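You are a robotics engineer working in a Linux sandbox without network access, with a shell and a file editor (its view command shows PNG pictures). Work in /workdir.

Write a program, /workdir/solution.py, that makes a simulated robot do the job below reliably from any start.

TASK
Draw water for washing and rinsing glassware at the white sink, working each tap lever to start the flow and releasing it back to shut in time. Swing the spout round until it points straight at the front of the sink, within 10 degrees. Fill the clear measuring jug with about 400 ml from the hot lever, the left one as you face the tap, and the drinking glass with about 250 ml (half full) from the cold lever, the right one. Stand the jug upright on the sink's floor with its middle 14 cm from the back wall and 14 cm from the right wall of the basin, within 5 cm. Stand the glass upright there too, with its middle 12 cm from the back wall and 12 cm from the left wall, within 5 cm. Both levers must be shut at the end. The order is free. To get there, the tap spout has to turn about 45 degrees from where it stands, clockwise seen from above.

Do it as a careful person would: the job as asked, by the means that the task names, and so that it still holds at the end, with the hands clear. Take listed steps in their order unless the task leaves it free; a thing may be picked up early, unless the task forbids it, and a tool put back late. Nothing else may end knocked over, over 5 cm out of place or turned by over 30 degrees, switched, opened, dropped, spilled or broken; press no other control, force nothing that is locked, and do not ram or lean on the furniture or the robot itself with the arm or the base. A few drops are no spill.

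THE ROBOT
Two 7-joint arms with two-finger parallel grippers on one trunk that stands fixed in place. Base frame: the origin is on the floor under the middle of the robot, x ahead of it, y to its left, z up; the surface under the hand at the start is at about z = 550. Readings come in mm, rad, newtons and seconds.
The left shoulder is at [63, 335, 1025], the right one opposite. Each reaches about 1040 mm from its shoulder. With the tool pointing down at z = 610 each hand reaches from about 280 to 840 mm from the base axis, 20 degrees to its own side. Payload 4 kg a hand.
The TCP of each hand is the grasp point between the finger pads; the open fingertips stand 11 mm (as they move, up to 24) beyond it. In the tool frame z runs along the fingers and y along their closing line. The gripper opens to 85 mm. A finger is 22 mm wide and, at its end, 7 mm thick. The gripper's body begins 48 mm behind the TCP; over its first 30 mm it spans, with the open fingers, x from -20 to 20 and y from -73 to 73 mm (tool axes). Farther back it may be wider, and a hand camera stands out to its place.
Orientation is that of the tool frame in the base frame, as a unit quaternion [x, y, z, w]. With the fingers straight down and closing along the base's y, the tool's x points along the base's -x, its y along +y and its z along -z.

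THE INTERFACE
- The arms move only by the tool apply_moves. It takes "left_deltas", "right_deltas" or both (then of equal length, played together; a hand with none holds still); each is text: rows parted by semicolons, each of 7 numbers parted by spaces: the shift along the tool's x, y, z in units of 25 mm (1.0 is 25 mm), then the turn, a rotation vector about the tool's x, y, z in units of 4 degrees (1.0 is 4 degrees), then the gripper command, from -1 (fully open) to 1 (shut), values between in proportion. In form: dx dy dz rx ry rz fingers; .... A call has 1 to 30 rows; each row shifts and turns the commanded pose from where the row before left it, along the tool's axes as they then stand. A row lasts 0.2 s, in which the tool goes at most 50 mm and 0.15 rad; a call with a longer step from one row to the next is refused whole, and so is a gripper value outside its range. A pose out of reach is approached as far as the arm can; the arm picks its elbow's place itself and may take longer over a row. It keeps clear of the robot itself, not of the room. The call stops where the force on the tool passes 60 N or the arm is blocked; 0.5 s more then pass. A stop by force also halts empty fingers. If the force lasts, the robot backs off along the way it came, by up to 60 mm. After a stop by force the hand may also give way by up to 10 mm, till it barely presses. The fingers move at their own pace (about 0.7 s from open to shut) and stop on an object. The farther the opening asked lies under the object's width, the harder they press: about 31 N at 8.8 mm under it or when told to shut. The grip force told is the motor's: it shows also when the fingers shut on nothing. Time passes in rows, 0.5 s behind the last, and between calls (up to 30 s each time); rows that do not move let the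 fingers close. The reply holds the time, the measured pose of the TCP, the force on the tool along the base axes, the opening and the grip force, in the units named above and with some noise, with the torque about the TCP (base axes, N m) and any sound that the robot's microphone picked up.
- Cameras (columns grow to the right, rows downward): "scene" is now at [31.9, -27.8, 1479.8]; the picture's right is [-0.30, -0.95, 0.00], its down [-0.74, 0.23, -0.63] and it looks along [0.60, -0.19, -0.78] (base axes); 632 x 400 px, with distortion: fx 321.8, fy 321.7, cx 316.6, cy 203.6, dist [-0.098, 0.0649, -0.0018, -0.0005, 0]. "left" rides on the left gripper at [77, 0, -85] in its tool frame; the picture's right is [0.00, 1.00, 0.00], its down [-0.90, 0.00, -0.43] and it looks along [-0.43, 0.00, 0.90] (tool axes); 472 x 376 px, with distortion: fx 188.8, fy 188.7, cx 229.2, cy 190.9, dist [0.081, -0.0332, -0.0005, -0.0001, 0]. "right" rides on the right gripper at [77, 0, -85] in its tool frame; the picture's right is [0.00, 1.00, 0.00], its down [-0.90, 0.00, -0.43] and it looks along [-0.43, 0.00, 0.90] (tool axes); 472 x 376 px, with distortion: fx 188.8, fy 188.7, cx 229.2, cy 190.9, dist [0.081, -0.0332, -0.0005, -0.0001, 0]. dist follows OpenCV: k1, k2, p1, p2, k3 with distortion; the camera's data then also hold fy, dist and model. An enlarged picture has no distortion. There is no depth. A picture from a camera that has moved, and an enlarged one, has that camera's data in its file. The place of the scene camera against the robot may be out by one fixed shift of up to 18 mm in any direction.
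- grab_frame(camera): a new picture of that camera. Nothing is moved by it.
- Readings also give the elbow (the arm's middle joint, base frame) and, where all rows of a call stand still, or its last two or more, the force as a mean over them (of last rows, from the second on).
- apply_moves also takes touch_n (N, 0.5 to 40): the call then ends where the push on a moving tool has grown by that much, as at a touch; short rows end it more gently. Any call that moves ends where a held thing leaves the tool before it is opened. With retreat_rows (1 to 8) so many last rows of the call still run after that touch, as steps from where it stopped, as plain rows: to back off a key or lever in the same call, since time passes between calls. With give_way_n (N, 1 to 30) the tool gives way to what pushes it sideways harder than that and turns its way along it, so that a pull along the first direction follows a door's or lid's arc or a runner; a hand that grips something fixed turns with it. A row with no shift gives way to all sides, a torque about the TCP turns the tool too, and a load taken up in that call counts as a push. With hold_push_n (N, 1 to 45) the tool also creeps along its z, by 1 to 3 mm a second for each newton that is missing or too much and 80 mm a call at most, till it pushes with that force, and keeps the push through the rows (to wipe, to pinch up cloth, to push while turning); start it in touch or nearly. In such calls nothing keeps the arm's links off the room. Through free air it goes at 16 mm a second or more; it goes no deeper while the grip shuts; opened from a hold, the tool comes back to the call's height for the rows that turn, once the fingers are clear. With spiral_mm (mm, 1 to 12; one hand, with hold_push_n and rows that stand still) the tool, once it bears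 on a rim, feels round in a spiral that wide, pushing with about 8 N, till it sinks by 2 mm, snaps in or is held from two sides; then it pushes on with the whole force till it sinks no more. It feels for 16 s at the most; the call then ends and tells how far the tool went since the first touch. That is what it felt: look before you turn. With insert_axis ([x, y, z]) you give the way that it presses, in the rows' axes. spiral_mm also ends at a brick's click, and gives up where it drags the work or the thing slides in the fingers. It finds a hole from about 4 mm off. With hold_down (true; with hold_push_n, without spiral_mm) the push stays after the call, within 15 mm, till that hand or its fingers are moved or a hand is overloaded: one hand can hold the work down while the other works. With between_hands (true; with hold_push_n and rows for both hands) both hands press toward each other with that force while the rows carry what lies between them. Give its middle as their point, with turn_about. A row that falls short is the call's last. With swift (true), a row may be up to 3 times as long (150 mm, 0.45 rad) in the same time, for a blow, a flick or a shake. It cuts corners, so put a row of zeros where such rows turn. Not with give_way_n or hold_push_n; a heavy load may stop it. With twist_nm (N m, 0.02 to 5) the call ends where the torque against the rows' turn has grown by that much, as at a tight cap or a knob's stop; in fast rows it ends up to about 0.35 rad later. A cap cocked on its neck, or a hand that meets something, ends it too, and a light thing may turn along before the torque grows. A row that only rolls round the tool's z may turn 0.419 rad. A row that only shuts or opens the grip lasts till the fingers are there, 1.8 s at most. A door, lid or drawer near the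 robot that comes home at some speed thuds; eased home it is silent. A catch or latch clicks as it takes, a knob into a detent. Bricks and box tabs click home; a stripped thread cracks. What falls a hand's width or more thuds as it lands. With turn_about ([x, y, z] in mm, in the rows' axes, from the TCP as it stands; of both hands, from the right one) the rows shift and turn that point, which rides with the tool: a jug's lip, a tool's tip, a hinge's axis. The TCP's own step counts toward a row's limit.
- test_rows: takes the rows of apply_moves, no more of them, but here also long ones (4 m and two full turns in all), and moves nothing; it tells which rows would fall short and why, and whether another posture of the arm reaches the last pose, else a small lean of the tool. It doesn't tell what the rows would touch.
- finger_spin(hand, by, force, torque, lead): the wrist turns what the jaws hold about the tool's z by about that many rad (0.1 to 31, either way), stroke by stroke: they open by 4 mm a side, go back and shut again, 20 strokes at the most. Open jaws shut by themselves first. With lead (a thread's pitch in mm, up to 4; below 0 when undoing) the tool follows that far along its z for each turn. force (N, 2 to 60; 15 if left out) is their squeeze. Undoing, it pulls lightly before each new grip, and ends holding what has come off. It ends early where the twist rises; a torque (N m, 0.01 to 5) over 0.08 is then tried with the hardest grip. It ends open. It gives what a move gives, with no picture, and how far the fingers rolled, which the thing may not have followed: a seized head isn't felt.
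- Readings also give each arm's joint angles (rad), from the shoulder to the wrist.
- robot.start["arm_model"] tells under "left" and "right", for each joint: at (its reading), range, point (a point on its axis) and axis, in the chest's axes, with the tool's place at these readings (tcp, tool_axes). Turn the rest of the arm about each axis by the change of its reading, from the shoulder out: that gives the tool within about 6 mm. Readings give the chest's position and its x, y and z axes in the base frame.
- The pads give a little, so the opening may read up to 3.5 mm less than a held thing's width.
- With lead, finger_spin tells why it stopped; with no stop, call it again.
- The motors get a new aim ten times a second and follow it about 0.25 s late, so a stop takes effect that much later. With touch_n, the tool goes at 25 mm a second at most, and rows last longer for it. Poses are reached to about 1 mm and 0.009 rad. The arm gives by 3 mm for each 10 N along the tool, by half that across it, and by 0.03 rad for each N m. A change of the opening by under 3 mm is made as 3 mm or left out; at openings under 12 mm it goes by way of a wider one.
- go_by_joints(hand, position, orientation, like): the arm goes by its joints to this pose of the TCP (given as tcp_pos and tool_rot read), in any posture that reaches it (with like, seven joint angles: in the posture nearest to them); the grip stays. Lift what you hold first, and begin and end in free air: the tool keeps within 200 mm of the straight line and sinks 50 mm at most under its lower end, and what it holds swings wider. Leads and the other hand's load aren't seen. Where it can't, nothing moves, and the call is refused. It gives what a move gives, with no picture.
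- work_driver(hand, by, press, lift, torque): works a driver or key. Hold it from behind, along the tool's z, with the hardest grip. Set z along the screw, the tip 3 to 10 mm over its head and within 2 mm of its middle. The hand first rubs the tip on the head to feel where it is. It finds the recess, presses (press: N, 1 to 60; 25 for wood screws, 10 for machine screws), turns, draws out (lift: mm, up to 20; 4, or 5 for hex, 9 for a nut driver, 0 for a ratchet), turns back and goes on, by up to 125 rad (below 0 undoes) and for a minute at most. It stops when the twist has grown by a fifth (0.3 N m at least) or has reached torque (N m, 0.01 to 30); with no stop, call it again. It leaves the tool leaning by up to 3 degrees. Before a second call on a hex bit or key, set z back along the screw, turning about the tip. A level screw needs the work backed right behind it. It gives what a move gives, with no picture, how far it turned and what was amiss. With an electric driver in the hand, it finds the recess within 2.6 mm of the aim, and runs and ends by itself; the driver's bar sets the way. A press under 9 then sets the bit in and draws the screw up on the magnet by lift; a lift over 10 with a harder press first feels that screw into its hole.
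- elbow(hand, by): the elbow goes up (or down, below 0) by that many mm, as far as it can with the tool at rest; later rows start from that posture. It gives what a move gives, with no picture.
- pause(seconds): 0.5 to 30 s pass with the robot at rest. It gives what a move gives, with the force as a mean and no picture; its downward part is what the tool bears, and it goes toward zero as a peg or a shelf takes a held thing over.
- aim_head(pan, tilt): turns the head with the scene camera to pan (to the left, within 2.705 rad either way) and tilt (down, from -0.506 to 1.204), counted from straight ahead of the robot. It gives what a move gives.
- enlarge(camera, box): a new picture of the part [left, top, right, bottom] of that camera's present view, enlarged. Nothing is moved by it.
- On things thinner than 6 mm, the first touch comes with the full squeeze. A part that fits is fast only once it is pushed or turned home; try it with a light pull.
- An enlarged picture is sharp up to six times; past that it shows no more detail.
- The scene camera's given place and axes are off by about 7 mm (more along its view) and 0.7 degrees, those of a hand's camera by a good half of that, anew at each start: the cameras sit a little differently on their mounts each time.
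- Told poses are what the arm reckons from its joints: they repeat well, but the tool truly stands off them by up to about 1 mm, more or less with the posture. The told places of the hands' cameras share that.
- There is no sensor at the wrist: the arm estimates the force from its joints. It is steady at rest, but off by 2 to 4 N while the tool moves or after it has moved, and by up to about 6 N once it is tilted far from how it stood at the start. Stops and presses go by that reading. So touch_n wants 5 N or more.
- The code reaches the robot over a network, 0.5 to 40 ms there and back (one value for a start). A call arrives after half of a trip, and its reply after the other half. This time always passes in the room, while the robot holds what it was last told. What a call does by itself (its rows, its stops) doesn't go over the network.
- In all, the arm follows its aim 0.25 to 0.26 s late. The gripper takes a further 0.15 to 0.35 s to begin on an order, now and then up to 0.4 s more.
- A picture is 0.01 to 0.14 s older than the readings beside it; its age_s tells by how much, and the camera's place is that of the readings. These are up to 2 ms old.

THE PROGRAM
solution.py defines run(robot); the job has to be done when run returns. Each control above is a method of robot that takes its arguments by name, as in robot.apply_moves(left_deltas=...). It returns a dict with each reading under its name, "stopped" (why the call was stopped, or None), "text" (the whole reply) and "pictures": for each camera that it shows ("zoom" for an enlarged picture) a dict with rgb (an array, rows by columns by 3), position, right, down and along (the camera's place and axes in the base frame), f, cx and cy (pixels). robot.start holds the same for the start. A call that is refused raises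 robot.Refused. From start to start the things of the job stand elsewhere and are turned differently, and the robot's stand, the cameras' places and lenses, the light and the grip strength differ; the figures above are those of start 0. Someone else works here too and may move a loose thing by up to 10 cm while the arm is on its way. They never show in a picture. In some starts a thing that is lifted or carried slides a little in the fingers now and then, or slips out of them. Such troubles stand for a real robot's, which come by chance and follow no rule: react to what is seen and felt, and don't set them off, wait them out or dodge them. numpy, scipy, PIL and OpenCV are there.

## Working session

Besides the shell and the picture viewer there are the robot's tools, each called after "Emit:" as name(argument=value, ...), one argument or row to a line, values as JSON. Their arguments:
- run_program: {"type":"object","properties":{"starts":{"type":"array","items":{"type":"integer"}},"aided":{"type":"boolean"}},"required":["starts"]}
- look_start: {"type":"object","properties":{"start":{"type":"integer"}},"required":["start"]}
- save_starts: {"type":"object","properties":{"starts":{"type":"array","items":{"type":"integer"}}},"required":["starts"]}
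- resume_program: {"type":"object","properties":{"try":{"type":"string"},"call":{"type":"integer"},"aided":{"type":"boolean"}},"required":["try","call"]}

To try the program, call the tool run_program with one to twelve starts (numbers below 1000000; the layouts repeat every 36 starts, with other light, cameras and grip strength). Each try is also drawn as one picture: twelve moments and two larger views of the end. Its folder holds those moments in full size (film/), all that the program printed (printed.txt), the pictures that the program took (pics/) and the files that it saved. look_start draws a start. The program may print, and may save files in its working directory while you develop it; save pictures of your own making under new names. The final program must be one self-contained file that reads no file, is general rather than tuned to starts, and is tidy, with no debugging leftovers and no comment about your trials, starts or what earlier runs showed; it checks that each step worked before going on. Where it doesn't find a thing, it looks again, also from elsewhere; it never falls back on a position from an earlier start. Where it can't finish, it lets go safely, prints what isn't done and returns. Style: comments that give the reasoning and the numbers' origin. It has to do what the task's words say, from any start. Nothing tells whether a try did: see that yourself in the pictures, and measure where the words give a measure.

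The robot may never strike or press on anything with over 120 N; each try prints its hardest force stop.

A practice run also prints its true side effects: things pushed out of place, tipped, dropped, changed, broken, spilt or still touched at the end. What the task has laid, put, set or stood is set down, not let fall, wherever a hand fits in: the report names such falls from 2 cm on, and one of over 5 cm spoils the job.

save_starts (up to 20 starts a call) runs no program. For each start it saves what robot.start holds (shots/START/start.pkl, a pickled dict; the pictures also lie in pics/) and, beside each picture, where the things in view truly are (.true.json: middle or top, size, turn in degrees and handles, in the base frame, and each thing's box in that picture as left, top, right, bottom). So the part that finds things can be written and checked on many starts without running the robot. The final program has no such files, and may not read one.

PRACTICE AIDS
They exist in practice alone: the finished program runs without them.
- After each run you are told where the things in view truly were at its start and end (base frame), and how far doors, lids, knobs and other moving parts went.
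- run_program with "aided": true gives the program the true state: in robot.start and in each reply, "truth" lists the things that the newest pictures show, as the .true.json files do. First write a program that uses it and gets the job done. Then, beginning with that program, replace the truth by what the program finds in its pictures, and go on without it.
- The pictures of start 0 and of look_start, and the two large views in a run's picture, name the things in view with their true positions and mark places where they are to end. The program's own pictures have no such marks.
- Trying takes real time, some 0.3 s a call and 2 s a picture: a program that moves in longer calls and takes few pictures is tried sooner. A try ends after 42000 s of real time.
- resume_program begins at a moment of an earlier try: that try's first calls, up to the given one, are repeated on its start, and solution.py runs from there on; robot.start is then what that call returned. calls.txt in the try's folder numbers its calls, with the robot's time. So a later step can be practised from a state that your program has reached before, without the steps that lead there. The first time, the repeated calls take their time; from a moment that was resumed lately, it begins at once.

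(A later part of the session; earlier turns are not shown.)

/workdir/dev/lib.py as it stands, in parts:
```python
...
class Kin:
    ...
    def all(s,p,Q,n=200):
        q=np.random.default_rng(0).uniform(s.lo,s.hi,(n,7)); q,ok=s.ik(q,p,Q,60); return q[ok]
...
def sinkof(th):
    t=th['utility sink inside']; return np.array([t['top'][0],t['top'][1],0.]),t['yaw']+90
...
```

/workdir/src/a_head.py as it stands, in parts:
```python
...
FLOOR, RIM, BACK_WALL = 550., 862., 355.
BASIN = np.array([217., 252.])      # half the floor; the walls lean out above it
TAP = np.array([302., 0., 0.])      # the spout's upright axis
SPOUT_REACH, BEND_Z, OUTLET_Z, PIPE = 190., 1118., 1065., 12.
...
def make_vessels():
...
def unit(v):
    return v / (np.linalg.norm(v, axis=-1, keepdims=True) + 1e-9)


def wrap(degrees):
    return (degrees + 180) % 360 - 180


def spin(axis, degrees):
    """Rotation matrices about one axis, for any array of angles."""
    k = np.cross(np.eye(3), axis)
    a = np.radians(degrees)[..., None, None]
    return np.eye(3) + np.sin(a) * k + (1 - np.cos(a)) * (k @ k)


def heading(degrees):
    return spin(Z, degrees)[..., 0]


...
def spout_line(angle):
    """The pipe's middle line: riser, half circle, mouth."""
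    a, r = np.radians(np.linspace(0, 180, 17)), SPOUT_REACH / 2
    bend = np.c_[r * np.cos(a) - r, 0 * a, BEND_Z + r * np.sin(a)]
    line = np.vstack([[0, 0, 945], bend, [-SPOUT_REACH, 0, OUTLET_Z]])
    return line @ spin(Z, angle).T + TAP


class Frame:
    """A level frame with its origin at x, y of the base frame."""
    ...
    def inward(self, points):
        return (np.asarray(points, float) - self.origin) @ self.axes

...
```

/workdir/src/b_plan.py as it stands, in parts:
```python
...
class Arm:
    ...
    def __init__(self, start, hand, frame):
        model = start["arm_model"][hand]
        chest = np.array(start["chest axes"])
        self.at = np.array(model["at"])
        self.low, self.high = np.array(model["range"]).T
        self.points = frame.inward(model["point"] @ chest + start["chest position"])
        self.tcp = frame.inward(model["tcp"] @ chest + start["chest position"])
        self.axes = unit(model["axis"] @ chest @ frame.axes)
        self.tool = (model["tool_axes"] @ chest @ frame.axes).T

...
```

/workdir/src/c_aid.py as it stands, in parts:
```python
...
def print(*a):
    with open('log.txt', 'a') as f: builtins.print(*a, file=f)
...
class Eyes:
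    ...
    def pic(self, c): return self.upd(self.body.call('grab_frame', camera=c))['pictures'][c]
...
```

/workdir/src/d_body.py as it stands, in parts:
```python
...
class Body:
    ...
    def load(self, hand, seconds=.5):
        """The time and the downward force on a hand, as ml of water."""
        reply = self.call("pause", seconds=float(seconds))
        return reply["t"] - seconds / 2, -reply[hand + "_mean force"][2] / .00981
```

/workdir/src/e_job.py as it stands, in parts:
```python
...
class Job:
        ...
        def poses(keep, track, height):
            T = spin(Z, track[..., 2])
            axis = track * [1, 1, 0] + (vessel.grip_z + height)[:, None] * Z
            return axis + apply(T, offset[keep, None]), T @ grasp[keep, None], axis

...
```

Emit:
run_program(
  starts=[100,101,102,105,106,109,115,122,123,124,130,132],
  aided=true,
)

```text
start 100: the program ran to its end; ended at 15 s after 15 calls; force stops 0; side effects: none; picture: runs/013_start100/film.png
truly, at the start (base frame, mm): tap spout middle [740.0, -105.0, 1130.0], turned to 45.0 degrees (shut 0.0, open 60.0); measuring jug middle [370.0, -22.0, 622.0], turned 136.0 degrees; utility sink inside top [493.0, -50.0, 550.0], turned -90.0 degrees; drinking glass middle [526.0, 151.0, 624.0], turned 105.0 degrees
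truly, at the end (base frame, mm): tap spout middle [740.0, -105.0, 1130.0], turned to 45.0 degrees (shut 0.0, open 60.0); measuring jug middle [370.0, -22.0, 622.0], turned 136.0 degrees; utility sink inside top [493.0, -50.0, 550.0], turned -90.0 degrees; drinking glass middle [526.0, 151.0, 624.0], turned 105.0 degrees
truly, parts that move: tap spout turns from 0 (shut) to 60 (open) degrees: 45 at the start, 45 to 45 on the way, 45 at the end

start 101: the program ran to its end; ended at 18 s after 16 calls; force stops 0; side effects: none; picture: runs/013_start101/film.png
truly, at the start (base frame, mm): tap spout middle [690.0, -5.0, 1130.0], turned to 45.0 degrees (shut 0.0, open 60.0); measuring jug middle [456.0, -98.0, 622.0], turned 4.0 degrees; utility sink inside top [443.0, 50.0, 550.0], turned -90.0 degrees; drinking glass middle [426.0, 139.0, 624.0], turned 33.0 degrees
truly, at the end (base frame, mm): tap spout middle [690.0, -5.0, 1130.0], turned to 45.0 degrees (shut 0.0, open 60.0); measuring jug middle [456.0, -98.0, 622.0], turned 4.0 degrees; utility sink inside top [443.0, 50.0, 550.0], turned -90.0 degrees; drinking glass middle [426.0, 139.0, 624.0], turned 33.0 degrees
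truly, parts that move: tap spout turns from 0 (shut) to 60 (open) degrees: 45 at the start, 45 to 45 on the way, 45 at the end

start 102: the program ran to its end; ended at 13 s after 14 calls; force stops 0; side effects: none; picture: runs/013_start102/film.png
truly, at the start (base frame, mm): tap spout middle [740.0, -105.0, 1130.0], turned to 45.0 degrees (shut 0.0, open 60.0); measuring jug middle [340.0, -33.0, 622.0], turned -107.0 degrees; utility sink inside top [493.0, -50.0, 550.0], turned -90.0 degrees; drinking glass middle [547.0, 167.0, 624.0], turned 112.0 degrees
truly, at the end (base frame, mm): tap spout middle [740.0, -105.0, 1130.0], turned to 45.0 degrees (shut 0.0, open 60.0); measuring jug middle [340.0, -33.0, 622.0], turned -107.0 degrees; utility sink inside top [493.0, -50.0, 550.0], turned -90.0 degrees; drinking glass middle [547.0, 167.0, 624.0], turned 112.0 degrees
truly, parts that move: tap spout turns from 0 (shut) to 60 (open) degrees: 45 at the start, 45 to 45 on the way, 45 at the end

start 105: the program ran to its end; ended at 16 s after 16 calls; force stops 0; side effects: none; picture: runs/013_start105/film.png
truly, at the start (base frame, mm): tap spout middle [690.0, -105.0, 1130.0], turned to 45.0 degrees (shut 0.0, open 60.0); measuring jug middle [351.0, -167.0, 622.0], turned 31.0 degrees; utility sink inside top [443.0, -50.0, 550.0], turned -90.0 degrees; drinking glass middle [337.0, 45.0, 624.0], turned 157.0 degrees
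truly, at the end (base frame, mm): tap spout middle [690.0, -105.0, 1130.0], turned to 45.0 degrees (shut 0.0, open 60.0); measuring jug middle [351.0, -167.0, 622.0], turned 31.0 degrees; utility sink inside top [443.0, -50.0, 550.0], turned -90.0 degrees; drinking glass middle [337.0, 45.0, 624.0], turned 157.0 degrees
truly, parts that move: tap spout turns from 0 (shut) to 60 (open) degrees: 45 at the start, 45 to 45 on the way, 45 at the end

start 106: the program ran to its end; ended at 17 s after 16 calls; force stops 0; side effects: none; picture: runs/013_start106/film.png
truly, at the start (base frame, mm): tap spout middle [690.0, -5.0, 1130.0], turned to 45.0 degrees (shut 0.0, open 60.0); measuring jug middle [529.0, 38.0, 622.0], turned -95.0 degrees; utility sink inside top [443.0, 50.0, 550.0], turned -90.0 degrees; drinking glass middle [339.0, 160.0, 624.0], turned 144.0 degrees
truly, at the end (base frame, mm): tap spout middle [690.0, -5.0, 1130.0], turned to 45.0 degrees (shut 0.0, open 60.0); measuring jug middle [529.0, 38.0, 622.0], turned -95.0 degrees; utility sink inside top [443.0, 50.0, 550.0], turned -90.0 degrees; drinking glass middle [339.0, 160.0, 624.0], turned 144.0 degrees
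truly, parts that move: tap spout turns from 0 (shut) to 60 (open) degrees: 45 at the start, 45 to 45 on the way, 45 at the end

start 109: the program ran to its end; ended at 13 s after 15 calls; force stops 0; side effects: none; picture: runs/013_start109/film.png
truly, at the start (base frame, mm): tap spout middle [740.0, -105.0, 1130.0], turned to 45.0 degrees (shut 0.0, open 60.0); measuring jug middle [352.0, -87.0, 622.0], turned -42.0 degrees; utility sink inside top [493.0, -50.0, 550.0], turned -90.0 degrees; drinking glass middle [473.0, 118.0, 624.0], turned 145.0 degrees
truly, at the end (base frame, mm): tap spout middle [740.0, -105.0, 1130.0], turned to 45.0 degrees (shut 0.0, open 60.0); measuring jug middle [352.0, -87.0, 622.0], turned -42.0 degrees; utility sink inside top [493.0, -50.0, 550.0], turned -90.0 degrees; drinking glass middle [473.0, 118.0, 624.0], turned 145.0 degrees
truly, parts that move: tap spout turns from 0 (shut) to 60 (open) degrees: 45 at the start, 45 to 45 on the way, 45 at the end

start 115: the program ran to its end; ended at 19 s after 16 calls; force stops 0; side effects: none; picture: runs/013_start115/film.png
truly, at the start (base frame, mm): tap spout middle [690.0, -55.0, 1130.0], turned to 45.0 degrees (shut 0.0, open 60.0); measuring jug middle [554.0, -132.0, 622.0], turned -77.0 degrees; utility sink inside top [443.0, 0.0, 550.0], turned -90.0 degrees; drinking glass middle [375.0, 85.0, 624.0], turned 119.0 degrees
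truly, at the end (base frame, mm): tap spout middle [690.0, -55.0, 1130.0], turned to 45.0 degrees (shut 0.0, open 60.0); measuring jug middle [554.0, -132.0, 622.0], turned -77.0 degrees; utility sink inside top [443.0, 0.0, 550.0], turned -90.0 degrees; drinking glass middle [375.0, 85.0, 624.0], turned 119.0 degrees
truly, parts that move: tap spout turns from 0 (shut) to 60 (open) degrees: 45 at the start, 45 to 45 on the way, 45 at the end

start 122: the program ran to its end; ended at 12 s after 14 calls; force stops 0; side effects: none; picture: runs/013_start122/film.png
truly, at the start (base frame, mm): tap spout middle [732.0, -103.0, 1130.0], turned to 45.0 degrees (shut 0.0, open 60.0); measuring jug middle [566.0, 185.0, 622.0], turned -24.0 degrees; utility sink inside top [596.0, 111.0, 550.0], turned -135.0 degrees; drinking glass middle [760.0, 133.0, 624.0], turned 18.0 degrees
truly, at the end (base frame, mm): tap spout middle [732.0, -103.0, 1130.0], turned to 45.0 degrees (shut 0.0, open 60.0); measuring jug middle [566.0, 185.0, 622.0], turned -24.0 degrees; utility sink inside top [596.0, 111.0, 550.0], turned -135.0 degrees; drinking glass middle [760.0, 133.0, 624.0], turned 18.0 degrees
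truly, parts that move: tap spout turns from 0 (shut) to 60 (open) degrees: 45 at the start, 45 to 45 on the way, 45 at the end

start 123: the program ran to its end; ended at 11 s after 14 calls; force stops 0; side effects: none; picture: runs/013_start123/film.png
truly, at the start (base frame, mm): tap spout middle [790.0, -55.0, 1130.0], turned to 45.0 degrees (shut 0.0, open 60.0); measuring jug middle [436.0, 40.0, 622.0], turned 44.0 degrees; utility sink inside top [543.0, 0.0, 550.0], turned -90.0 degrees; drinking glass middle [651.0, 173.0, 624.0], turned -93.0 degrees
truly, at the end (base frame, mm): tap spout middle [790.0, -55.0, 1130.0], turned to 45.0 degrees (shut 0.0, open 60.0); measuring jug middle [436.0, 40.0, 622.0], turned 44.0 degrees; utility sink inside top [543.0, 0.0, 550.0], turned -90.0 degrees; drinking glass middle [651.0, 173.0, 624.0], turned -93.0 degrees
truly, parts that move: tap spout turns from 0 (shut) to 60 (open) degrees: 45 at the start, 45 to 45 on the way, 45 at the end

start 124: the program ran to its end; ended at 12 s after 14 calls; force stops 0; side effects: none; picture: runs/013_start124/film.png
truly, at the start (base frame, mm): tap spout middle [810.0, 25.0, 1130.0], turned to 45.0 degrees (shut 0.0, open 60.0); measuring jug middle [754.0, -84.0, 622.0], turned -3.0 degrees; utility sink inside top [596.0, -111.0, 550.0], turned -45.0 degrees; drinking glass middle [583.0, -12.0, 624.0], turned -62.0 degrees
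truly, at the end (base frame, mm): tap spout middle [810.0, 25.0, 1130.0], turned to 45.0 degrees (shut 0.0, open 60.0); measuring jug middle [754.0, -84.0, 622.0], turned -3.0 degrees; utility sink inside top [596.0, -111.0, 550.0], turned -45.0 degrees; drinking glass middle [583.0, -12.0, 624.0], turned -62.0 degrees
truly, parts that move: tap spout turns from 0 (shut) to 60 (open) degrees: 45 at the start, 45 to 45 on the way, 45 at the end

start 130: the program ran to its end; ended at 17 s after 16 calls; force stops 0; side effects: none; picture: runs/013_start130/film.png
truly, at the start (base frame, mm): tap spout middle [690.0, -105.0, 1130.0], turned to 45.0 degrees (shut 0.0, open 60.0); measuring jug middle [447.0, -19.0, 622.0], turned 96.0 degrees; utility sink inside top [443.0, -50.0, 550.0], turned -90.0 degrees; drinking glass middle [618.0, 133.0, 624.0], turned -76.0 degrees
truly, at the end (base frame, mm): tap spout middle [690.0, -105.0, 1130.0], turned to 45.0 degrees (shut 0.0, open 60.0); measuring jug middle [447.0, -19.0, 622.0], turned 96.0 degrees; utility sink inside top [443.0, -50.0, 550.0], turned -90.0 degrees; drinking glass middle [618.0, 133.0, 624.0], turned -76.0 degrees
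truly, parts that move: tap spout turns from 0 (shut) to 60 (open) degrees: 45 at the start, 45 to 45 on the way, 45 at the end

start 132: the program ran to its end; ended at 11 s after 14 calls; force stops 0; side effects: none; picture: runs/013_start132/film.png
truly, at the start (base frame, mm): tap spout middle [810.0, 95.0, 1130.0], turned to 45.0 degrees (shut 0.0, open 60.0); measuring jug middle [509.0, -150.0, 622.0], turned -69.0 degrees; utility sink inside top [596.0, -40.0, 550.0], turned -45.0 degrees; drinking glass middle [654.0, 151.0, 624.0], turned 6.0 degrees
truly, at the end (base frame, mm): tap spout middle [810.0, 95.0, 1130.0], turned to 45.0 degrees (shut 0.0, open 60.0); measuring jug middle [509.0, -150.0, 622.0], turned -69.0 degrees; utility sink inside top [596.0, -40.0, 550.0], turned -45.0 degrees; drinking glass middle [654.0, 151.0, 624.0], turned 6.0 degrees
truly, parts that move: tap spout turns from 0 (shut) to 60 (open) degrees: 45 at the start, 45 to 45 on the way, 45 at the end
```

```bash
cd /workdir; python - <<'E'
import pickle,cv2,numpy as np,glob
rows=[]
for run in ['102','122','123','132']:
    st,D=pickle.load(open(f'runs/013_start{run}/data.pkl','rb')); r=[]
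    for k in('scenez','leftz','rightz','tap'):
        im=D[0]['pics'][k]['rgb'][...,::-1].astype(float); print(k,im.shape,round(D[0]['pics'][k]['f']),end=' '); lo,hi=np.percentile(im,[1,99.5]); im=np.clip((im-lo)*255/(hi-lo),0,255).astype(np.uint8)
        r.append(cv2.resize(im,None,fx=270/im.shape[0],fy=270/im.shape[0],interpolation=cv2.INTER_AREA)[:270])
    r=np.hstack(r); rows.append(np.pad(r,((0,0),(0,1700-r.shape[1]),(0,0)))[:,:1560]); print()
cv2.imwrite('/tmp/m.png',np.vstack(rows))
E
```

```text
scenez (396, 632, 3) 525 leftz (376, 472, 3) 292 rightz (376, 472, 3) 311 tap (396, 632, 3) 634 
scenez (396, 632, 3) 442 leftz (376, 472, 3) 303 rightz (376, 472, 3) 382 tap (396, 632, 3) 553 
scenez (396, 632, 3) 579 leftz (376, 472, 3) 294 rightz (376, 472, 3) 336 tap (396, 632, 3) 703 
scenez (396, 632, 3) 436 leftz (376, 472, 3) 320 rightz (376, 472, 3) 292 tap (396, 632, 3) 565 
```

View /tmp/m.png

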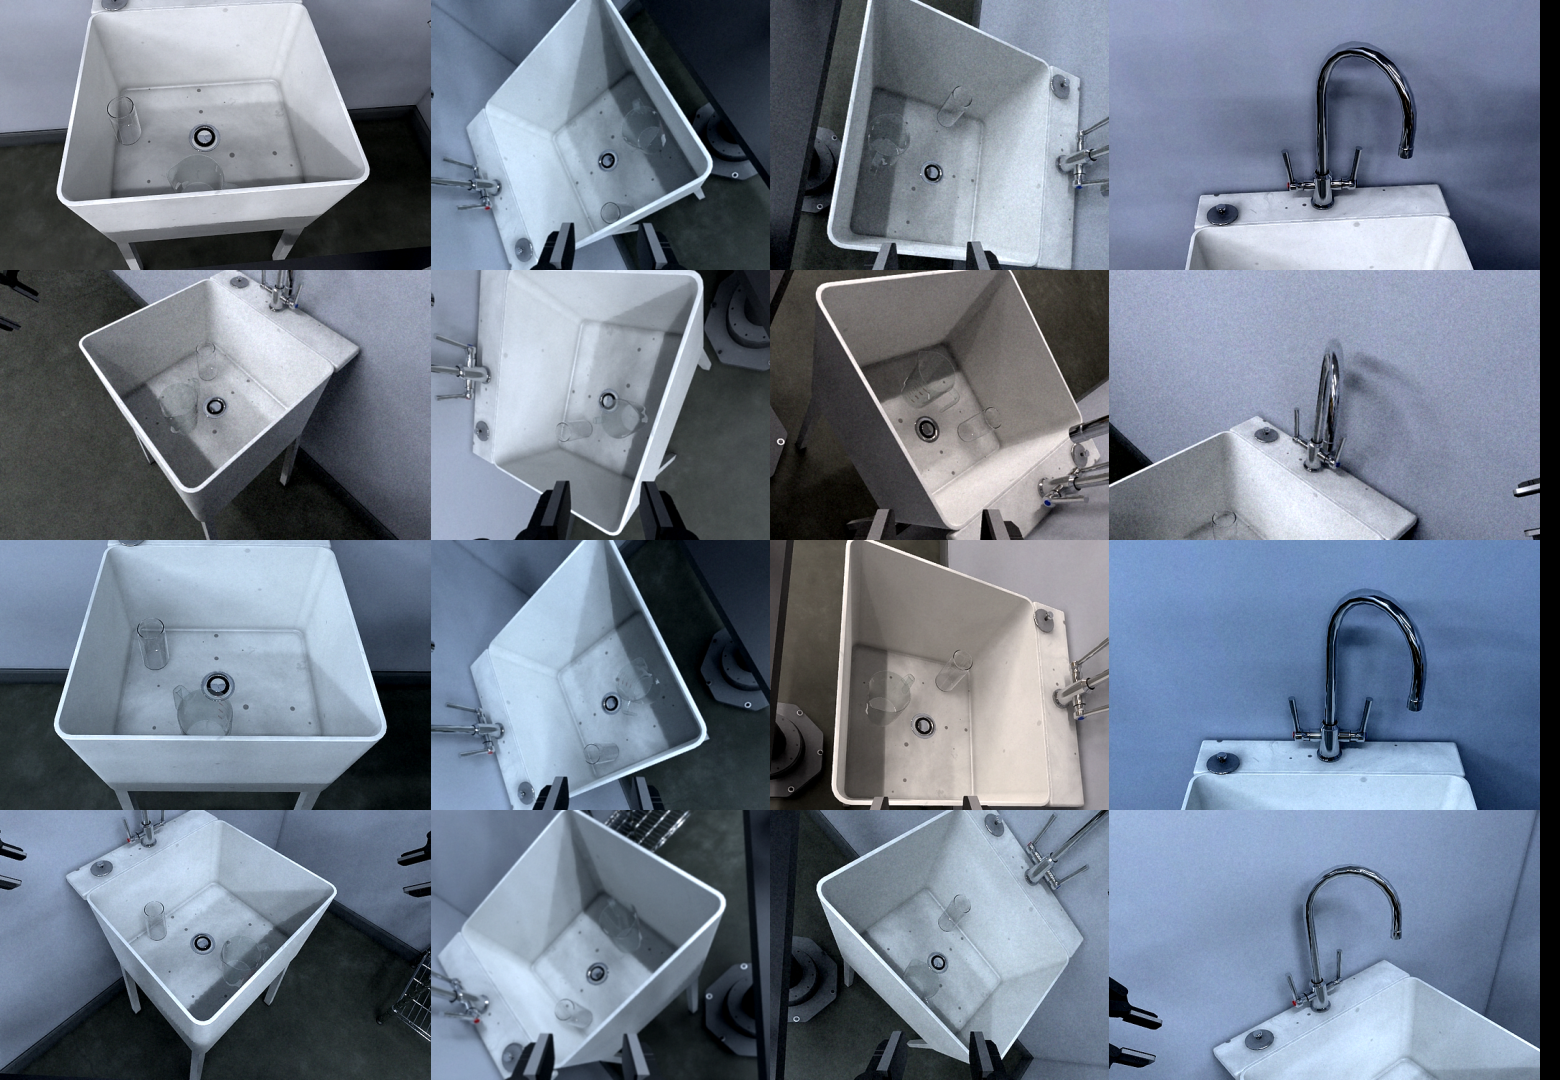

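```bash
cd /workdir; cat > src/c_see.py <<'E'
# -------------------------------------------------------------------- seeing
#
# Things are found by their outlines, since clear walls show little else. An
# outline is a table of short pieces: middle (3), run (3) and a radius by which
# the piece moves sideways, to the edge of a round body as the camera sees it.

def stroke(corners, piece, radius=0.):
    corners, rows = np.array(corners, float), []
    for a, b in zip(corners, corners[1:]):
        n = max(1, round(np.linalg.norm(b - a) / piece))
        rows += [[*a + (b - a) * (i + .5) / n, *(b - a) / n, radius] for i in range(n)]
    return np.array(rows)


def tube(corners, piece, radius):
    return np.vstack([stroke(corners, piece, radius), stroke(corners, piece, -radius)])


def arc(radius, z, pieces, first=0, last=360):
    return radius * heading(np.linspace(first, last, pieces + 1)) + z * Z


def flanks(foot, top):
    """The two sides of a vessel with these radii at its foot and its top."""
    return np.array([[0, 0, FLOOR + 145 * s, 0, 0, 14, sign * (foot + s * (top - foot))]
                     for s in np.arange(.05, 1, .1) for sign in (1, -1)])


def rim_outline(x, y, corner):
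    """The sink's rim along both sides and the front."""
    left = [(x - corner, y, RIM), *arc(corner, RIM, 3, 90, 180) + (corner - x, y - corner, 0)]
    return stroke(np.vstack([left, np.array(left[::-1]) * [1, -1, 1]]), 25)


SINK = np.vstack([rim_outline(248, 280, 40), rim_outline(236, 268, 28),
                  stroke([(255, 280, 860), (346, 280, 860), (346, -280, 860), (255, -280, 860)], 25)])
GLASS = np.vstack([stroke(arc(33, 696, 24), 30), stroke(arc(35, 555, 12), 30), flanks(35, 35)])
JUG_BODY = np.vstack([stroke(arc(59.5, 695, 32), 30), stroke(arc(50, 551, 16), 30), flanks(50, 59.5)])
JUG = np.vstack([stroke([(-72, 0, 695), (-68, 9, 695), *arc(59.5, 695, 26, 132, -132),
                         (-68, -9, 695), (-72, 0, 695)], 12), JUG_BODY[32:]]
                + [stroke([(60, y, 686), (89, y, 686), (97, y, 676), (101, y, 600)], 10) for y in (10, -10)])
# The edges of the open finger pads, in the tool frame.
PADS = np.vstack([stroke(np.array(edge) * [1, side, 1], 3) for side in (1, -1) for edge in (
    [(-11, 42.5, -24), (-11, 42.5, 11), (11, 42.5, 11), (11, 49.5, 11)],
    [(11, 43.5, 9), (11, 43.5, -26)], [(11, 49.5, 9), (11, 49.5, -24)])])
CAMERA = np.array([77., 0., -85.])      # a hand's camera, in the tool frame
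DRAIN, DRAIN_RADIUS = np.array([0., 0.]), 44.
DIRECTIONS = 12


def edge_evidence(grey):
    """For each of 12 directions, how much each pixel looks like an edge or a
    thin line. It is scaled by the picture's grain and by the clutter nearby, so
    that a faint edge counts nearly as much as a strong one; chance gives 0."""
    y, x = np.mgrid[-9:10, -9:10].astype(np.float32)
    energy = []
    for a in np.arange(DIRECTIONS) * np.pi / DIRECTIONS:
        along, across = x * np.cos(a) + y * np.sin(a), y * np.cos(a) - x * np.sin(a)
        bell = np.exp(-(along / 3.5)**2 / 2 - across**2 / 2)
        ridge = bell * (across**2 - (bell * across**2).sum() / bell.sum())
        parts = [cv2.filter2D(grey, -1, kernel) for kernel in (bell * across, ridge)]
        energy.append(np.hypot(*[part / (np.median(np.abs(part)) + 1e-6) for part in parts]))
    energy = np.array(energy) / np.median(energy)
    energy /= cv2.GaussianBlur(energy.mean(0), (0, 0), 3) + 1
    return (energy - energy.mean()).astype(np.float32)


class View:
    """A picture with its camera in a frame; shift corrects the camera's place."""

    def __init__(self, picture, frame, shift=0., shrink=1):
        self.eye = frame.inward(picture["position"]) + shift
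        self.axes = np.array([picture[k] for k in ("right", "down", "along")]) @ frame.axes
        self.focal = picture["f"] / shrink
        self.centre = (np.array([picture["cx"], picture["cy"]]) + .5) / shrink - .5
        self.k1, self.k2 = picture.get("dist", (0, 0))[:2]
        grey = cv2.resize(picture["rgb"].astype(np.float32).mean(2), None,
                          fx=1 / shrink, fy=1 / shrink, interpolation=cv2.INTER_AREA)
        self.size = np.array(grey.shape[::-1])
        self.evidence = edge_evidence(np.sqrt(grey + 4)).reshape(-1, self.size[0])

    def pixels(self, points):
        q = (points - self.eye) @ self.axes.T
        xy = q[..., :2] / np.maximum(q[..., 2:], 1)
        r2 = np.minimum((xy**2).sum(-1, keepdims=True), 2.6)    # the lens model's range
        return xy * (1 + r2 * (self.k1 + r2 * self.k2)) * self.focal + self.centre

    def crossing(self, points, z):
        """Where the lines of sight to the points cross a height."""
        sight = points - self.eye
        return self.eye[:2] + sight[..., :2] * (z - self.eye[2]) / sight[..., 2:]

    def read(self, middle, run, radius):
        """The evidence for pieces (poses by pieces), and how much each counts."""
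        sight = unit(middle - self.eye)
        side = np.cross(run, sight)
        middle = middle + radius[:, None] * unit(side)
        a, b = self.pixels(middle - run / 2), self.pixels(middle + run / 2)
        at, way = (a + b) / 2, b - a
        sheet = np.rint(np.arctan2(way[..., 1], way[..., 0]) * DIRECTIONS / np.pi) % DIRECTIONS
        evidence = cv2.remap(self.evidence, (at + sheet[..., None] * [0, self.size[1]]).astype(np.float32),
                             None, cv2.INTER_LINEAR)
        # A piece that points at the camera shows nothing.
        weight = ((at > 2) & (at < self.size - 3)).all(-1) * np.linalg.norm(side, axis=-1)
        return evidence, weight / np.linalg.norm(run, axis=-1), middle

    def support(self, pieces):
        evidence, weight, _ = self.read(*pieces)
        return (evidence * weight).mean(-1)

    def support_in_basin(self, pieces):
        """Summed evidence and weight, but for what the sink's rim hides and
        what lies in front of the drain's bright ring."""
        evidence, weight, middle = self.read(*pieces)
        weight = weight * (np.linalg.norm(self.crossing(middle, FLOOR) - DRAIN, axis=-1) > DRAIN_RADIUS)
        if self.eye[2] > RIM:
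            weight *= (np.abs(self.crossing(middle, RIM)) < (230, 262)).all(-1)
        return np.stack([(evidence * weight).mean(-1), weight.mean(-1)])


def placed(outline, poses):
    """An outline's pieces at poses of x, y, yaw and perhaps a lift."""
    T = spin(Z, poses[:, 2]).swapaxes(1, 2)
    shift = np.c_[poses[:, :2], poses[:, 3:].sum(1)]
    return outline[:, :3] @ T + shift[:, None], outline[:, 3:6] @ T, outline[:, 6]


def lattice(centre, span, step):
    axes = [np.arange(-round(s / d), round(s / d) + 1) * d for s, d in zip(span, step)]
    return centre + np.stack(np.meshgrid(*axes, indexing="ij"), -1).reshape(-1, len(axes))


def scores(score, tried):
    return np.concatenate([score(tried[i:i + 1000]) for i in range(0, len(tried), 1000)])


def best_fit(score, centre, span, step):
    """The best parameters on a lattice, refined three times, and their score."""
    span, step = np.array(span, float), np.array(step, float)
    for _ in range(4):
        tried = lattice(centre, span, step)
        values = scores(score, tried)
        centre, span, step = tried[values.argmax()], step * (span > 0), step / 2
    return centre, values.max()


def align(view, outline, span, step):
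    """The shift of a camera that lays a known outline on its picture."""
    middle, run, radius = outline[:, :3], outline[:, 3:6], outline[:, 6]
    shift, score = best_fit(lambda tried: view.support((middle - (tried @ view.axes)[:, None], run, radius)),
                            np.zeros(3), span, step)
    return shift @ view.axes, score


def vessel_score(views, outline):
    """Mean evidence for a vessel's poses; what is little seen is marked down."""
    def score(poses):
        pieces = placed(outline, poses)
        evidence, weight = sum(view.support_in_basin(pieces) for view in views)
        return evidence / (weight + .15 * len(views))
    return score


def find_vessel(views, vessel, centre=(0, 0), span=BASIN):
    """The best pose of a vessel on the floor, its score, and the score of the
    best rival place. The round body is searched for first, then the yaw."""
    body, whole = (JUG_BODY, JUG) if vessel.pinch else (GLASS, GLASS)
    tried = lattice(np.r_[centre, 0], [*span, 0], [3, 3, 1])
    tried = tried[(np.abs(tried[:, :2]) < BASIN - vessel.posts[0, 1] + 18).all(1)]
    values, found = scores(vessel_score(views, body), tried), []
    for _ in range(4):
        peak = tried[values.argmax()]
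        values[np.linalg.norm(tried - peak, axis=1) < 20] = -np.inf
        found.append(best_fit(vessel_score(views, whole), peak, [4, 4, 180 * (vessel.pinch > 0)], [2, 2, 4]))
    found.sort(key=lambda fit: -fit[1])
    return *found[0], found[1][1]


def spout_outline(angles):
    outline = np.vstack([tube(spout_line(0)[3:] - TAP, 15, radius) for radius in (PIPE - 1.5, PIPE + .5)])
    return placed(outline, np.c_[np.tile(TAP[:2], (len(angles), 1)), angles])


E
cat > dev/p1.py <<'E'
import sys,time,glob,pickle,types; sys.path.insert(0,'/workdir/dev')
from lib import sinkof,np,Rot,cv2
src=''.join(open('/workdir/src/'+f).read() for f in('a_head.py','b_plan.py','c_see.py'))
M=types.ModuleType('M'); sys.modules['M']=M; exec(src,M.__dict__); from M import *
def true_pose(F,yaw,th,v):
    t=th['measuring jug' if v.pinch else 'drinking glass']; y=t['yaw']-yaw
    return np.r_[F.inward(t['centre'])[:2]-v.middle*heading(y)[:2],y]
def surveys(pat):
    for run in sorted(glob.glob(pat)):
        try: st,D=pickle.load(open(run+'/data.pkl','rb'))
        except FileNotFoundError: continue
        for k,d in enumerate(D): yield run,k,st,d
if __name__=='__main__':
  for run,k,st,d in surveys(sys.argv[1]):
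    if d['kind']!='survey' or k>int(sys.argv[2]): continue
    t0=time.time(); O,yaw=sinkof(d['truth']); F=Frame(O[0],O[1],yaw); vs=[]; o=''
    for c in('scene','left','right'):
        v=View(d['pics'][c+'z'],F); s,q=align(v,SINK,[24,24,32],[3,3,8]); v.eye+=s; vs.append(v); o+=' %.1f'%q
        if c=='scene': ss=s
    for ves in make_vessels():
        p,q,r=find_vessel(vs,ves); e=p-true_pose(F,yaw,d['truth'],ves); e[2]=wrap(e[2])*(ves.pinch>0); o+=' | %s %.2f/%.2f'%(e.round(),q,r)
    v=View(d['pics'].get('tap',d['pics']['scene']),F,ss); a,q=best_fit(lambda G:v.support(spout_outline(G[:,0])),[0],[90],[1]); o+=' | spout %.1f %.2f'%(a[0]-d['truth']['tap spout']['now'],q)
    print(run[5:],k,o,'%.1fs'%(time.time()-t0),flush=True)
E
export OMP_NUM_THREADS=1; (python dev/p1.py 'runs/013*' 0 >/tmp/a.txt 2>&1 & python dev/p1.py 'runs/010*' 20 > /tmp/b.txt 2>&1; wait); cat /tmp/a.txt /tmp/b.txt
```

```text
013_start100 0  1.4 2.0 1.7 | [-2.  0. -0.] 1.41/0.43 | [-4.  1. 44.] 0.75/0.38 | spout 2.1 0.90 5.8s
013_start101 0  1.5 2.0 1.8 | [-0. -0. -0.] 1.73/0.42 | [-2.  1. -1.] 0.94/0.35 | spout -0.6 1.18 5.7s
013_start102 0  1.7 1.7 1.2 | [-7.  0. -0.] 1.67/0.37 | [-6. -2.  3.] 0.73/0.35 | spout 2.2 1.09 5.5s
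013_start105 0  1.4 1.4 1.3 | [ 0. -1. -0.] 1.41/0.77 | [ 0. -2.  0.] 0.66/0.43 | spout -0.8 1.21 5.6s
013_start106 0  1.7 1.7 1.8 | [ 2.  0. -0.] 1.73/0.43 | [-1.  0.  1.] 0.93/0.43 | spout 0.1 1.30 5.7s
013_start109 0  1.7 1.9 1.6 | [ 0. -1. -0.] 1.93/0.47 | [-3. -0.  1.] 1.03/0.39 | spout 0.4 1.36 5.6s
013_start115 0  1.5 1.7 1.7 | [ 8. -1. -0.] 1.32/0.90 | [-0.  1.  6.] 0.76/0.39 | spout -0.9 1.24 5.7s
013_start122 0  2.1 1.7 1.7 | [-4.  1. -0.] 1.14/0.30 | [-2.  3. -1.] 0.91/0.29 | spout -2.6 0.83 5.2s
013_start123 0  1.5 1.7 1.8 | [-4.  4.  0.] 1.72/0.61 | [-1.  1.  2.] 1.01/0.43 | spout -49.0 0.92 5.3s
013_start124 0  2.0 1.8 1.7 | [ 4. -3.  0.] 1.23/0.42 | [-0. -3.  0.] 1.10/0.67 | spout 15.5 1.33 5.3s
013_start130 0  1.0 2.1 1.5 | [ 1. -3.  0.] 1.50/0.65 | [-3. -1. -1.] 0.90/0.32 | spout 2.5 1.14 5.7s
013_start132 0  2.2 1.9 1.7 | [-4. -4.  0.] 1.21/0.30 | [-2. -3. -1.] 0.77/0.32 | spout 3.6 1.20 5.6s
010_start0 0  1.3 1.6 2.3 | [-0. -2. -0.] 1.58/0.36 | [ 0.  0. -0.] 0.83/0.33 | spout -4.1 1.20 5.6s
010_start0 1  1.3 1.6 2.2 | [ 0. -2. -0.] 1.60/0.37 | [ 1.  0. -1.] 0.80/0.35 | spout -4.6 1.17 5.8s
010_start0 2  1.3 1.6 2.3 | [ 0. -2. -0.] 1.63/0.39 | [  1.   0. 117.] 0.84/0.37 | spout -5.3 0.80 5.5s
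010_start0 6  1.3 1.6 2.1 | [ 1.  0. -0.] 1.21/0.36 | [ 0.  0. -0.] 0.83/0.44 | spout -5.3 0.81 5.5s
010_start0 10  1.3 1.5 2.1 | [ 0. -1. -0.] 1.20/0.41 | [2. 1. 0.] 0.85/0.31 | spout -5.2 0.82 5.7s
010_start14 0  2.2 1.8 1.8 | [ 0.  3. -0.] 1.06/0.63 | [1. 2. 2.] 0.86/0.35 | spout -7.2 1.26 5.6s
010_start14 1  2.2 1.6 1.8 | [-1.  2. -0.] 1.11/0.36 | [1. 1. 1.] 0.86/0.59 | spout -0.4 1.51 5.6s
010_start14 5  2.1 1.7 1.8 | [-1.  2. -0.] 0.98/0.55 | [ 0. -0.  1.] 0.87/0.53 | spout -0.6 1.50 5.2s
010_start14 9  2.2 1.4 1.8 | [ 0.  2. -0.] 1.01/0.38 | [-2. -0.  0.] 0.82/0.52 | spout -0.6 1.51 5.3s
010_start16 0  2.1 1.7 2.3 | [-2. -3.  0.] 1.38/0.44 | [-3. -2. -1.] 1.07/0.60 | spout 0.4 1.45 5.3s
010_start16 1  2.1 1.7 2.2 | [-1. -3.  0.] 1.40/0.47 | [-4. -2. -1.] 1.09/0.60 | spout -3.0 0.89 5.6s
010_start16 3  2.1 1.7 2.0 | [-2. -3.  0.] 1.34/0.46 | [-4. -2.  0.] 1.02/0.53 | spout -2.7 0.81 5.5s
010_start16 5  2.1 1.7 2.0 | [-2. -3.  0.] 1.42/0.44 | [-2. -2. -1.] 0.79/0.37 | spout -3.1 0.82 5.6s
010_start16 9  2.0 1.7 2.0 | [-2. -2.  0.] 1.26/0.41 | [-2. -2. -1.] 0.80/0.39 | spout -3.2 0.85 5.5s
010_start16 13  2.0 1.7 1.9 | [-2. -3.  0.] 1.24/0.46 | [-4. -2. -0.] 0.80/0.36 | spout -2.7 0.81 5.4s
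010_start5 0  1.4 2.5 1.7 | [-0. -2.  0.] 1.71/0.44 | [-2.  0.  0.] 1.03/0.38 | spout 0.1 1.16 5.6s
010_start5 1  1.4 2.5 1.6 | [ 0. -2.  0.] 1.71/0.46 | [-2.  1. -0.] 1.05/0.37 | spout -0.9 0.82 5.6s
010_start5 3  1.4 2.5 1.6 | [-0. -2.  0.] 1.81/0.45 | [-1.  1.  0.] 1.13/0.39 | spout -1.9 0.85 5.1s
010_start5 7  1.4 2.5 1.6 | [-1. -2.  0.] 1.22/0.46 | [-0.  1.  0.] 1.11/0.38 | spout -1.9 0.83 5.3s
010_start5 11  1.4 2.4 1.6 | [-1. -2.  0.] 1.27/0.46 | [-1.  2.  0.] 1.01/0.37 | spout -1.9 0.81 5.6s
```

```bash
cd /workdir; cat > dev/p2.py <<'E'
import sys; sys.path.insert(0,'/workdir/dev')
from p1 import *
def overlay(pic,v,pieces,box=None,k=1.0):
    im=pic['rgb'][...,::-1].astype(float); lo,hi=np.percentile(im,[1,99.5]); im=np.clip((im-lo)*255/(hi-lo),0,255).astype(np.uint8)
    im=cv2.resize(im,None,fx=k,fy=k,interpolation=cv2.INTER_CUBIC); e,w,m=v.read(*pieces); sc=pic['rgb'].shape[1]/v.size[0]
    for p,x in zip((v.pixels(m)[0]+.5)*k*sc,e[0]): cv2.circle(im,(int(p[0]),int(p[1])),1,(0,255,0) if x>.5 else (0,0,255),-1)
    return im
if __name__=='__main__':
  ims=[]
  for run,k,st,d in surveys('runs/013*'):
    if run[-3:] not in('123','124','130'): continue
    O,yaw=sinkof(d['truth']); F=Frame(O[0],O[1],yaw)
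    v=View(d['pics']['scenez'],F); s,q=align(v,SINK,[24,24,32],[3,3,8]); v.eye+=s; print(s@v.axes.T)
    a=overlay(d['pics']['scenez'],v,placed(np.vstack([SINK,stroke(arc(44,550,16),30)]),np.zeros((1,3))))
    v=View(d['pics']['tap'],F,s); b=overlay(d['pics']['tap'],v,placed(tube(spout_line(45),15,12),np.zeros((1,3))))
    ims.append(np.hstack([a,b]))
  cv2.imwrite('/tmp/m.png',np.vstack(ims))
E
python dev/p2.py
```

```text
[-13.13   4.87   2.  ]
[15.   -2.25  3.  ]
[ 6.   -6.75 14.  ]
```

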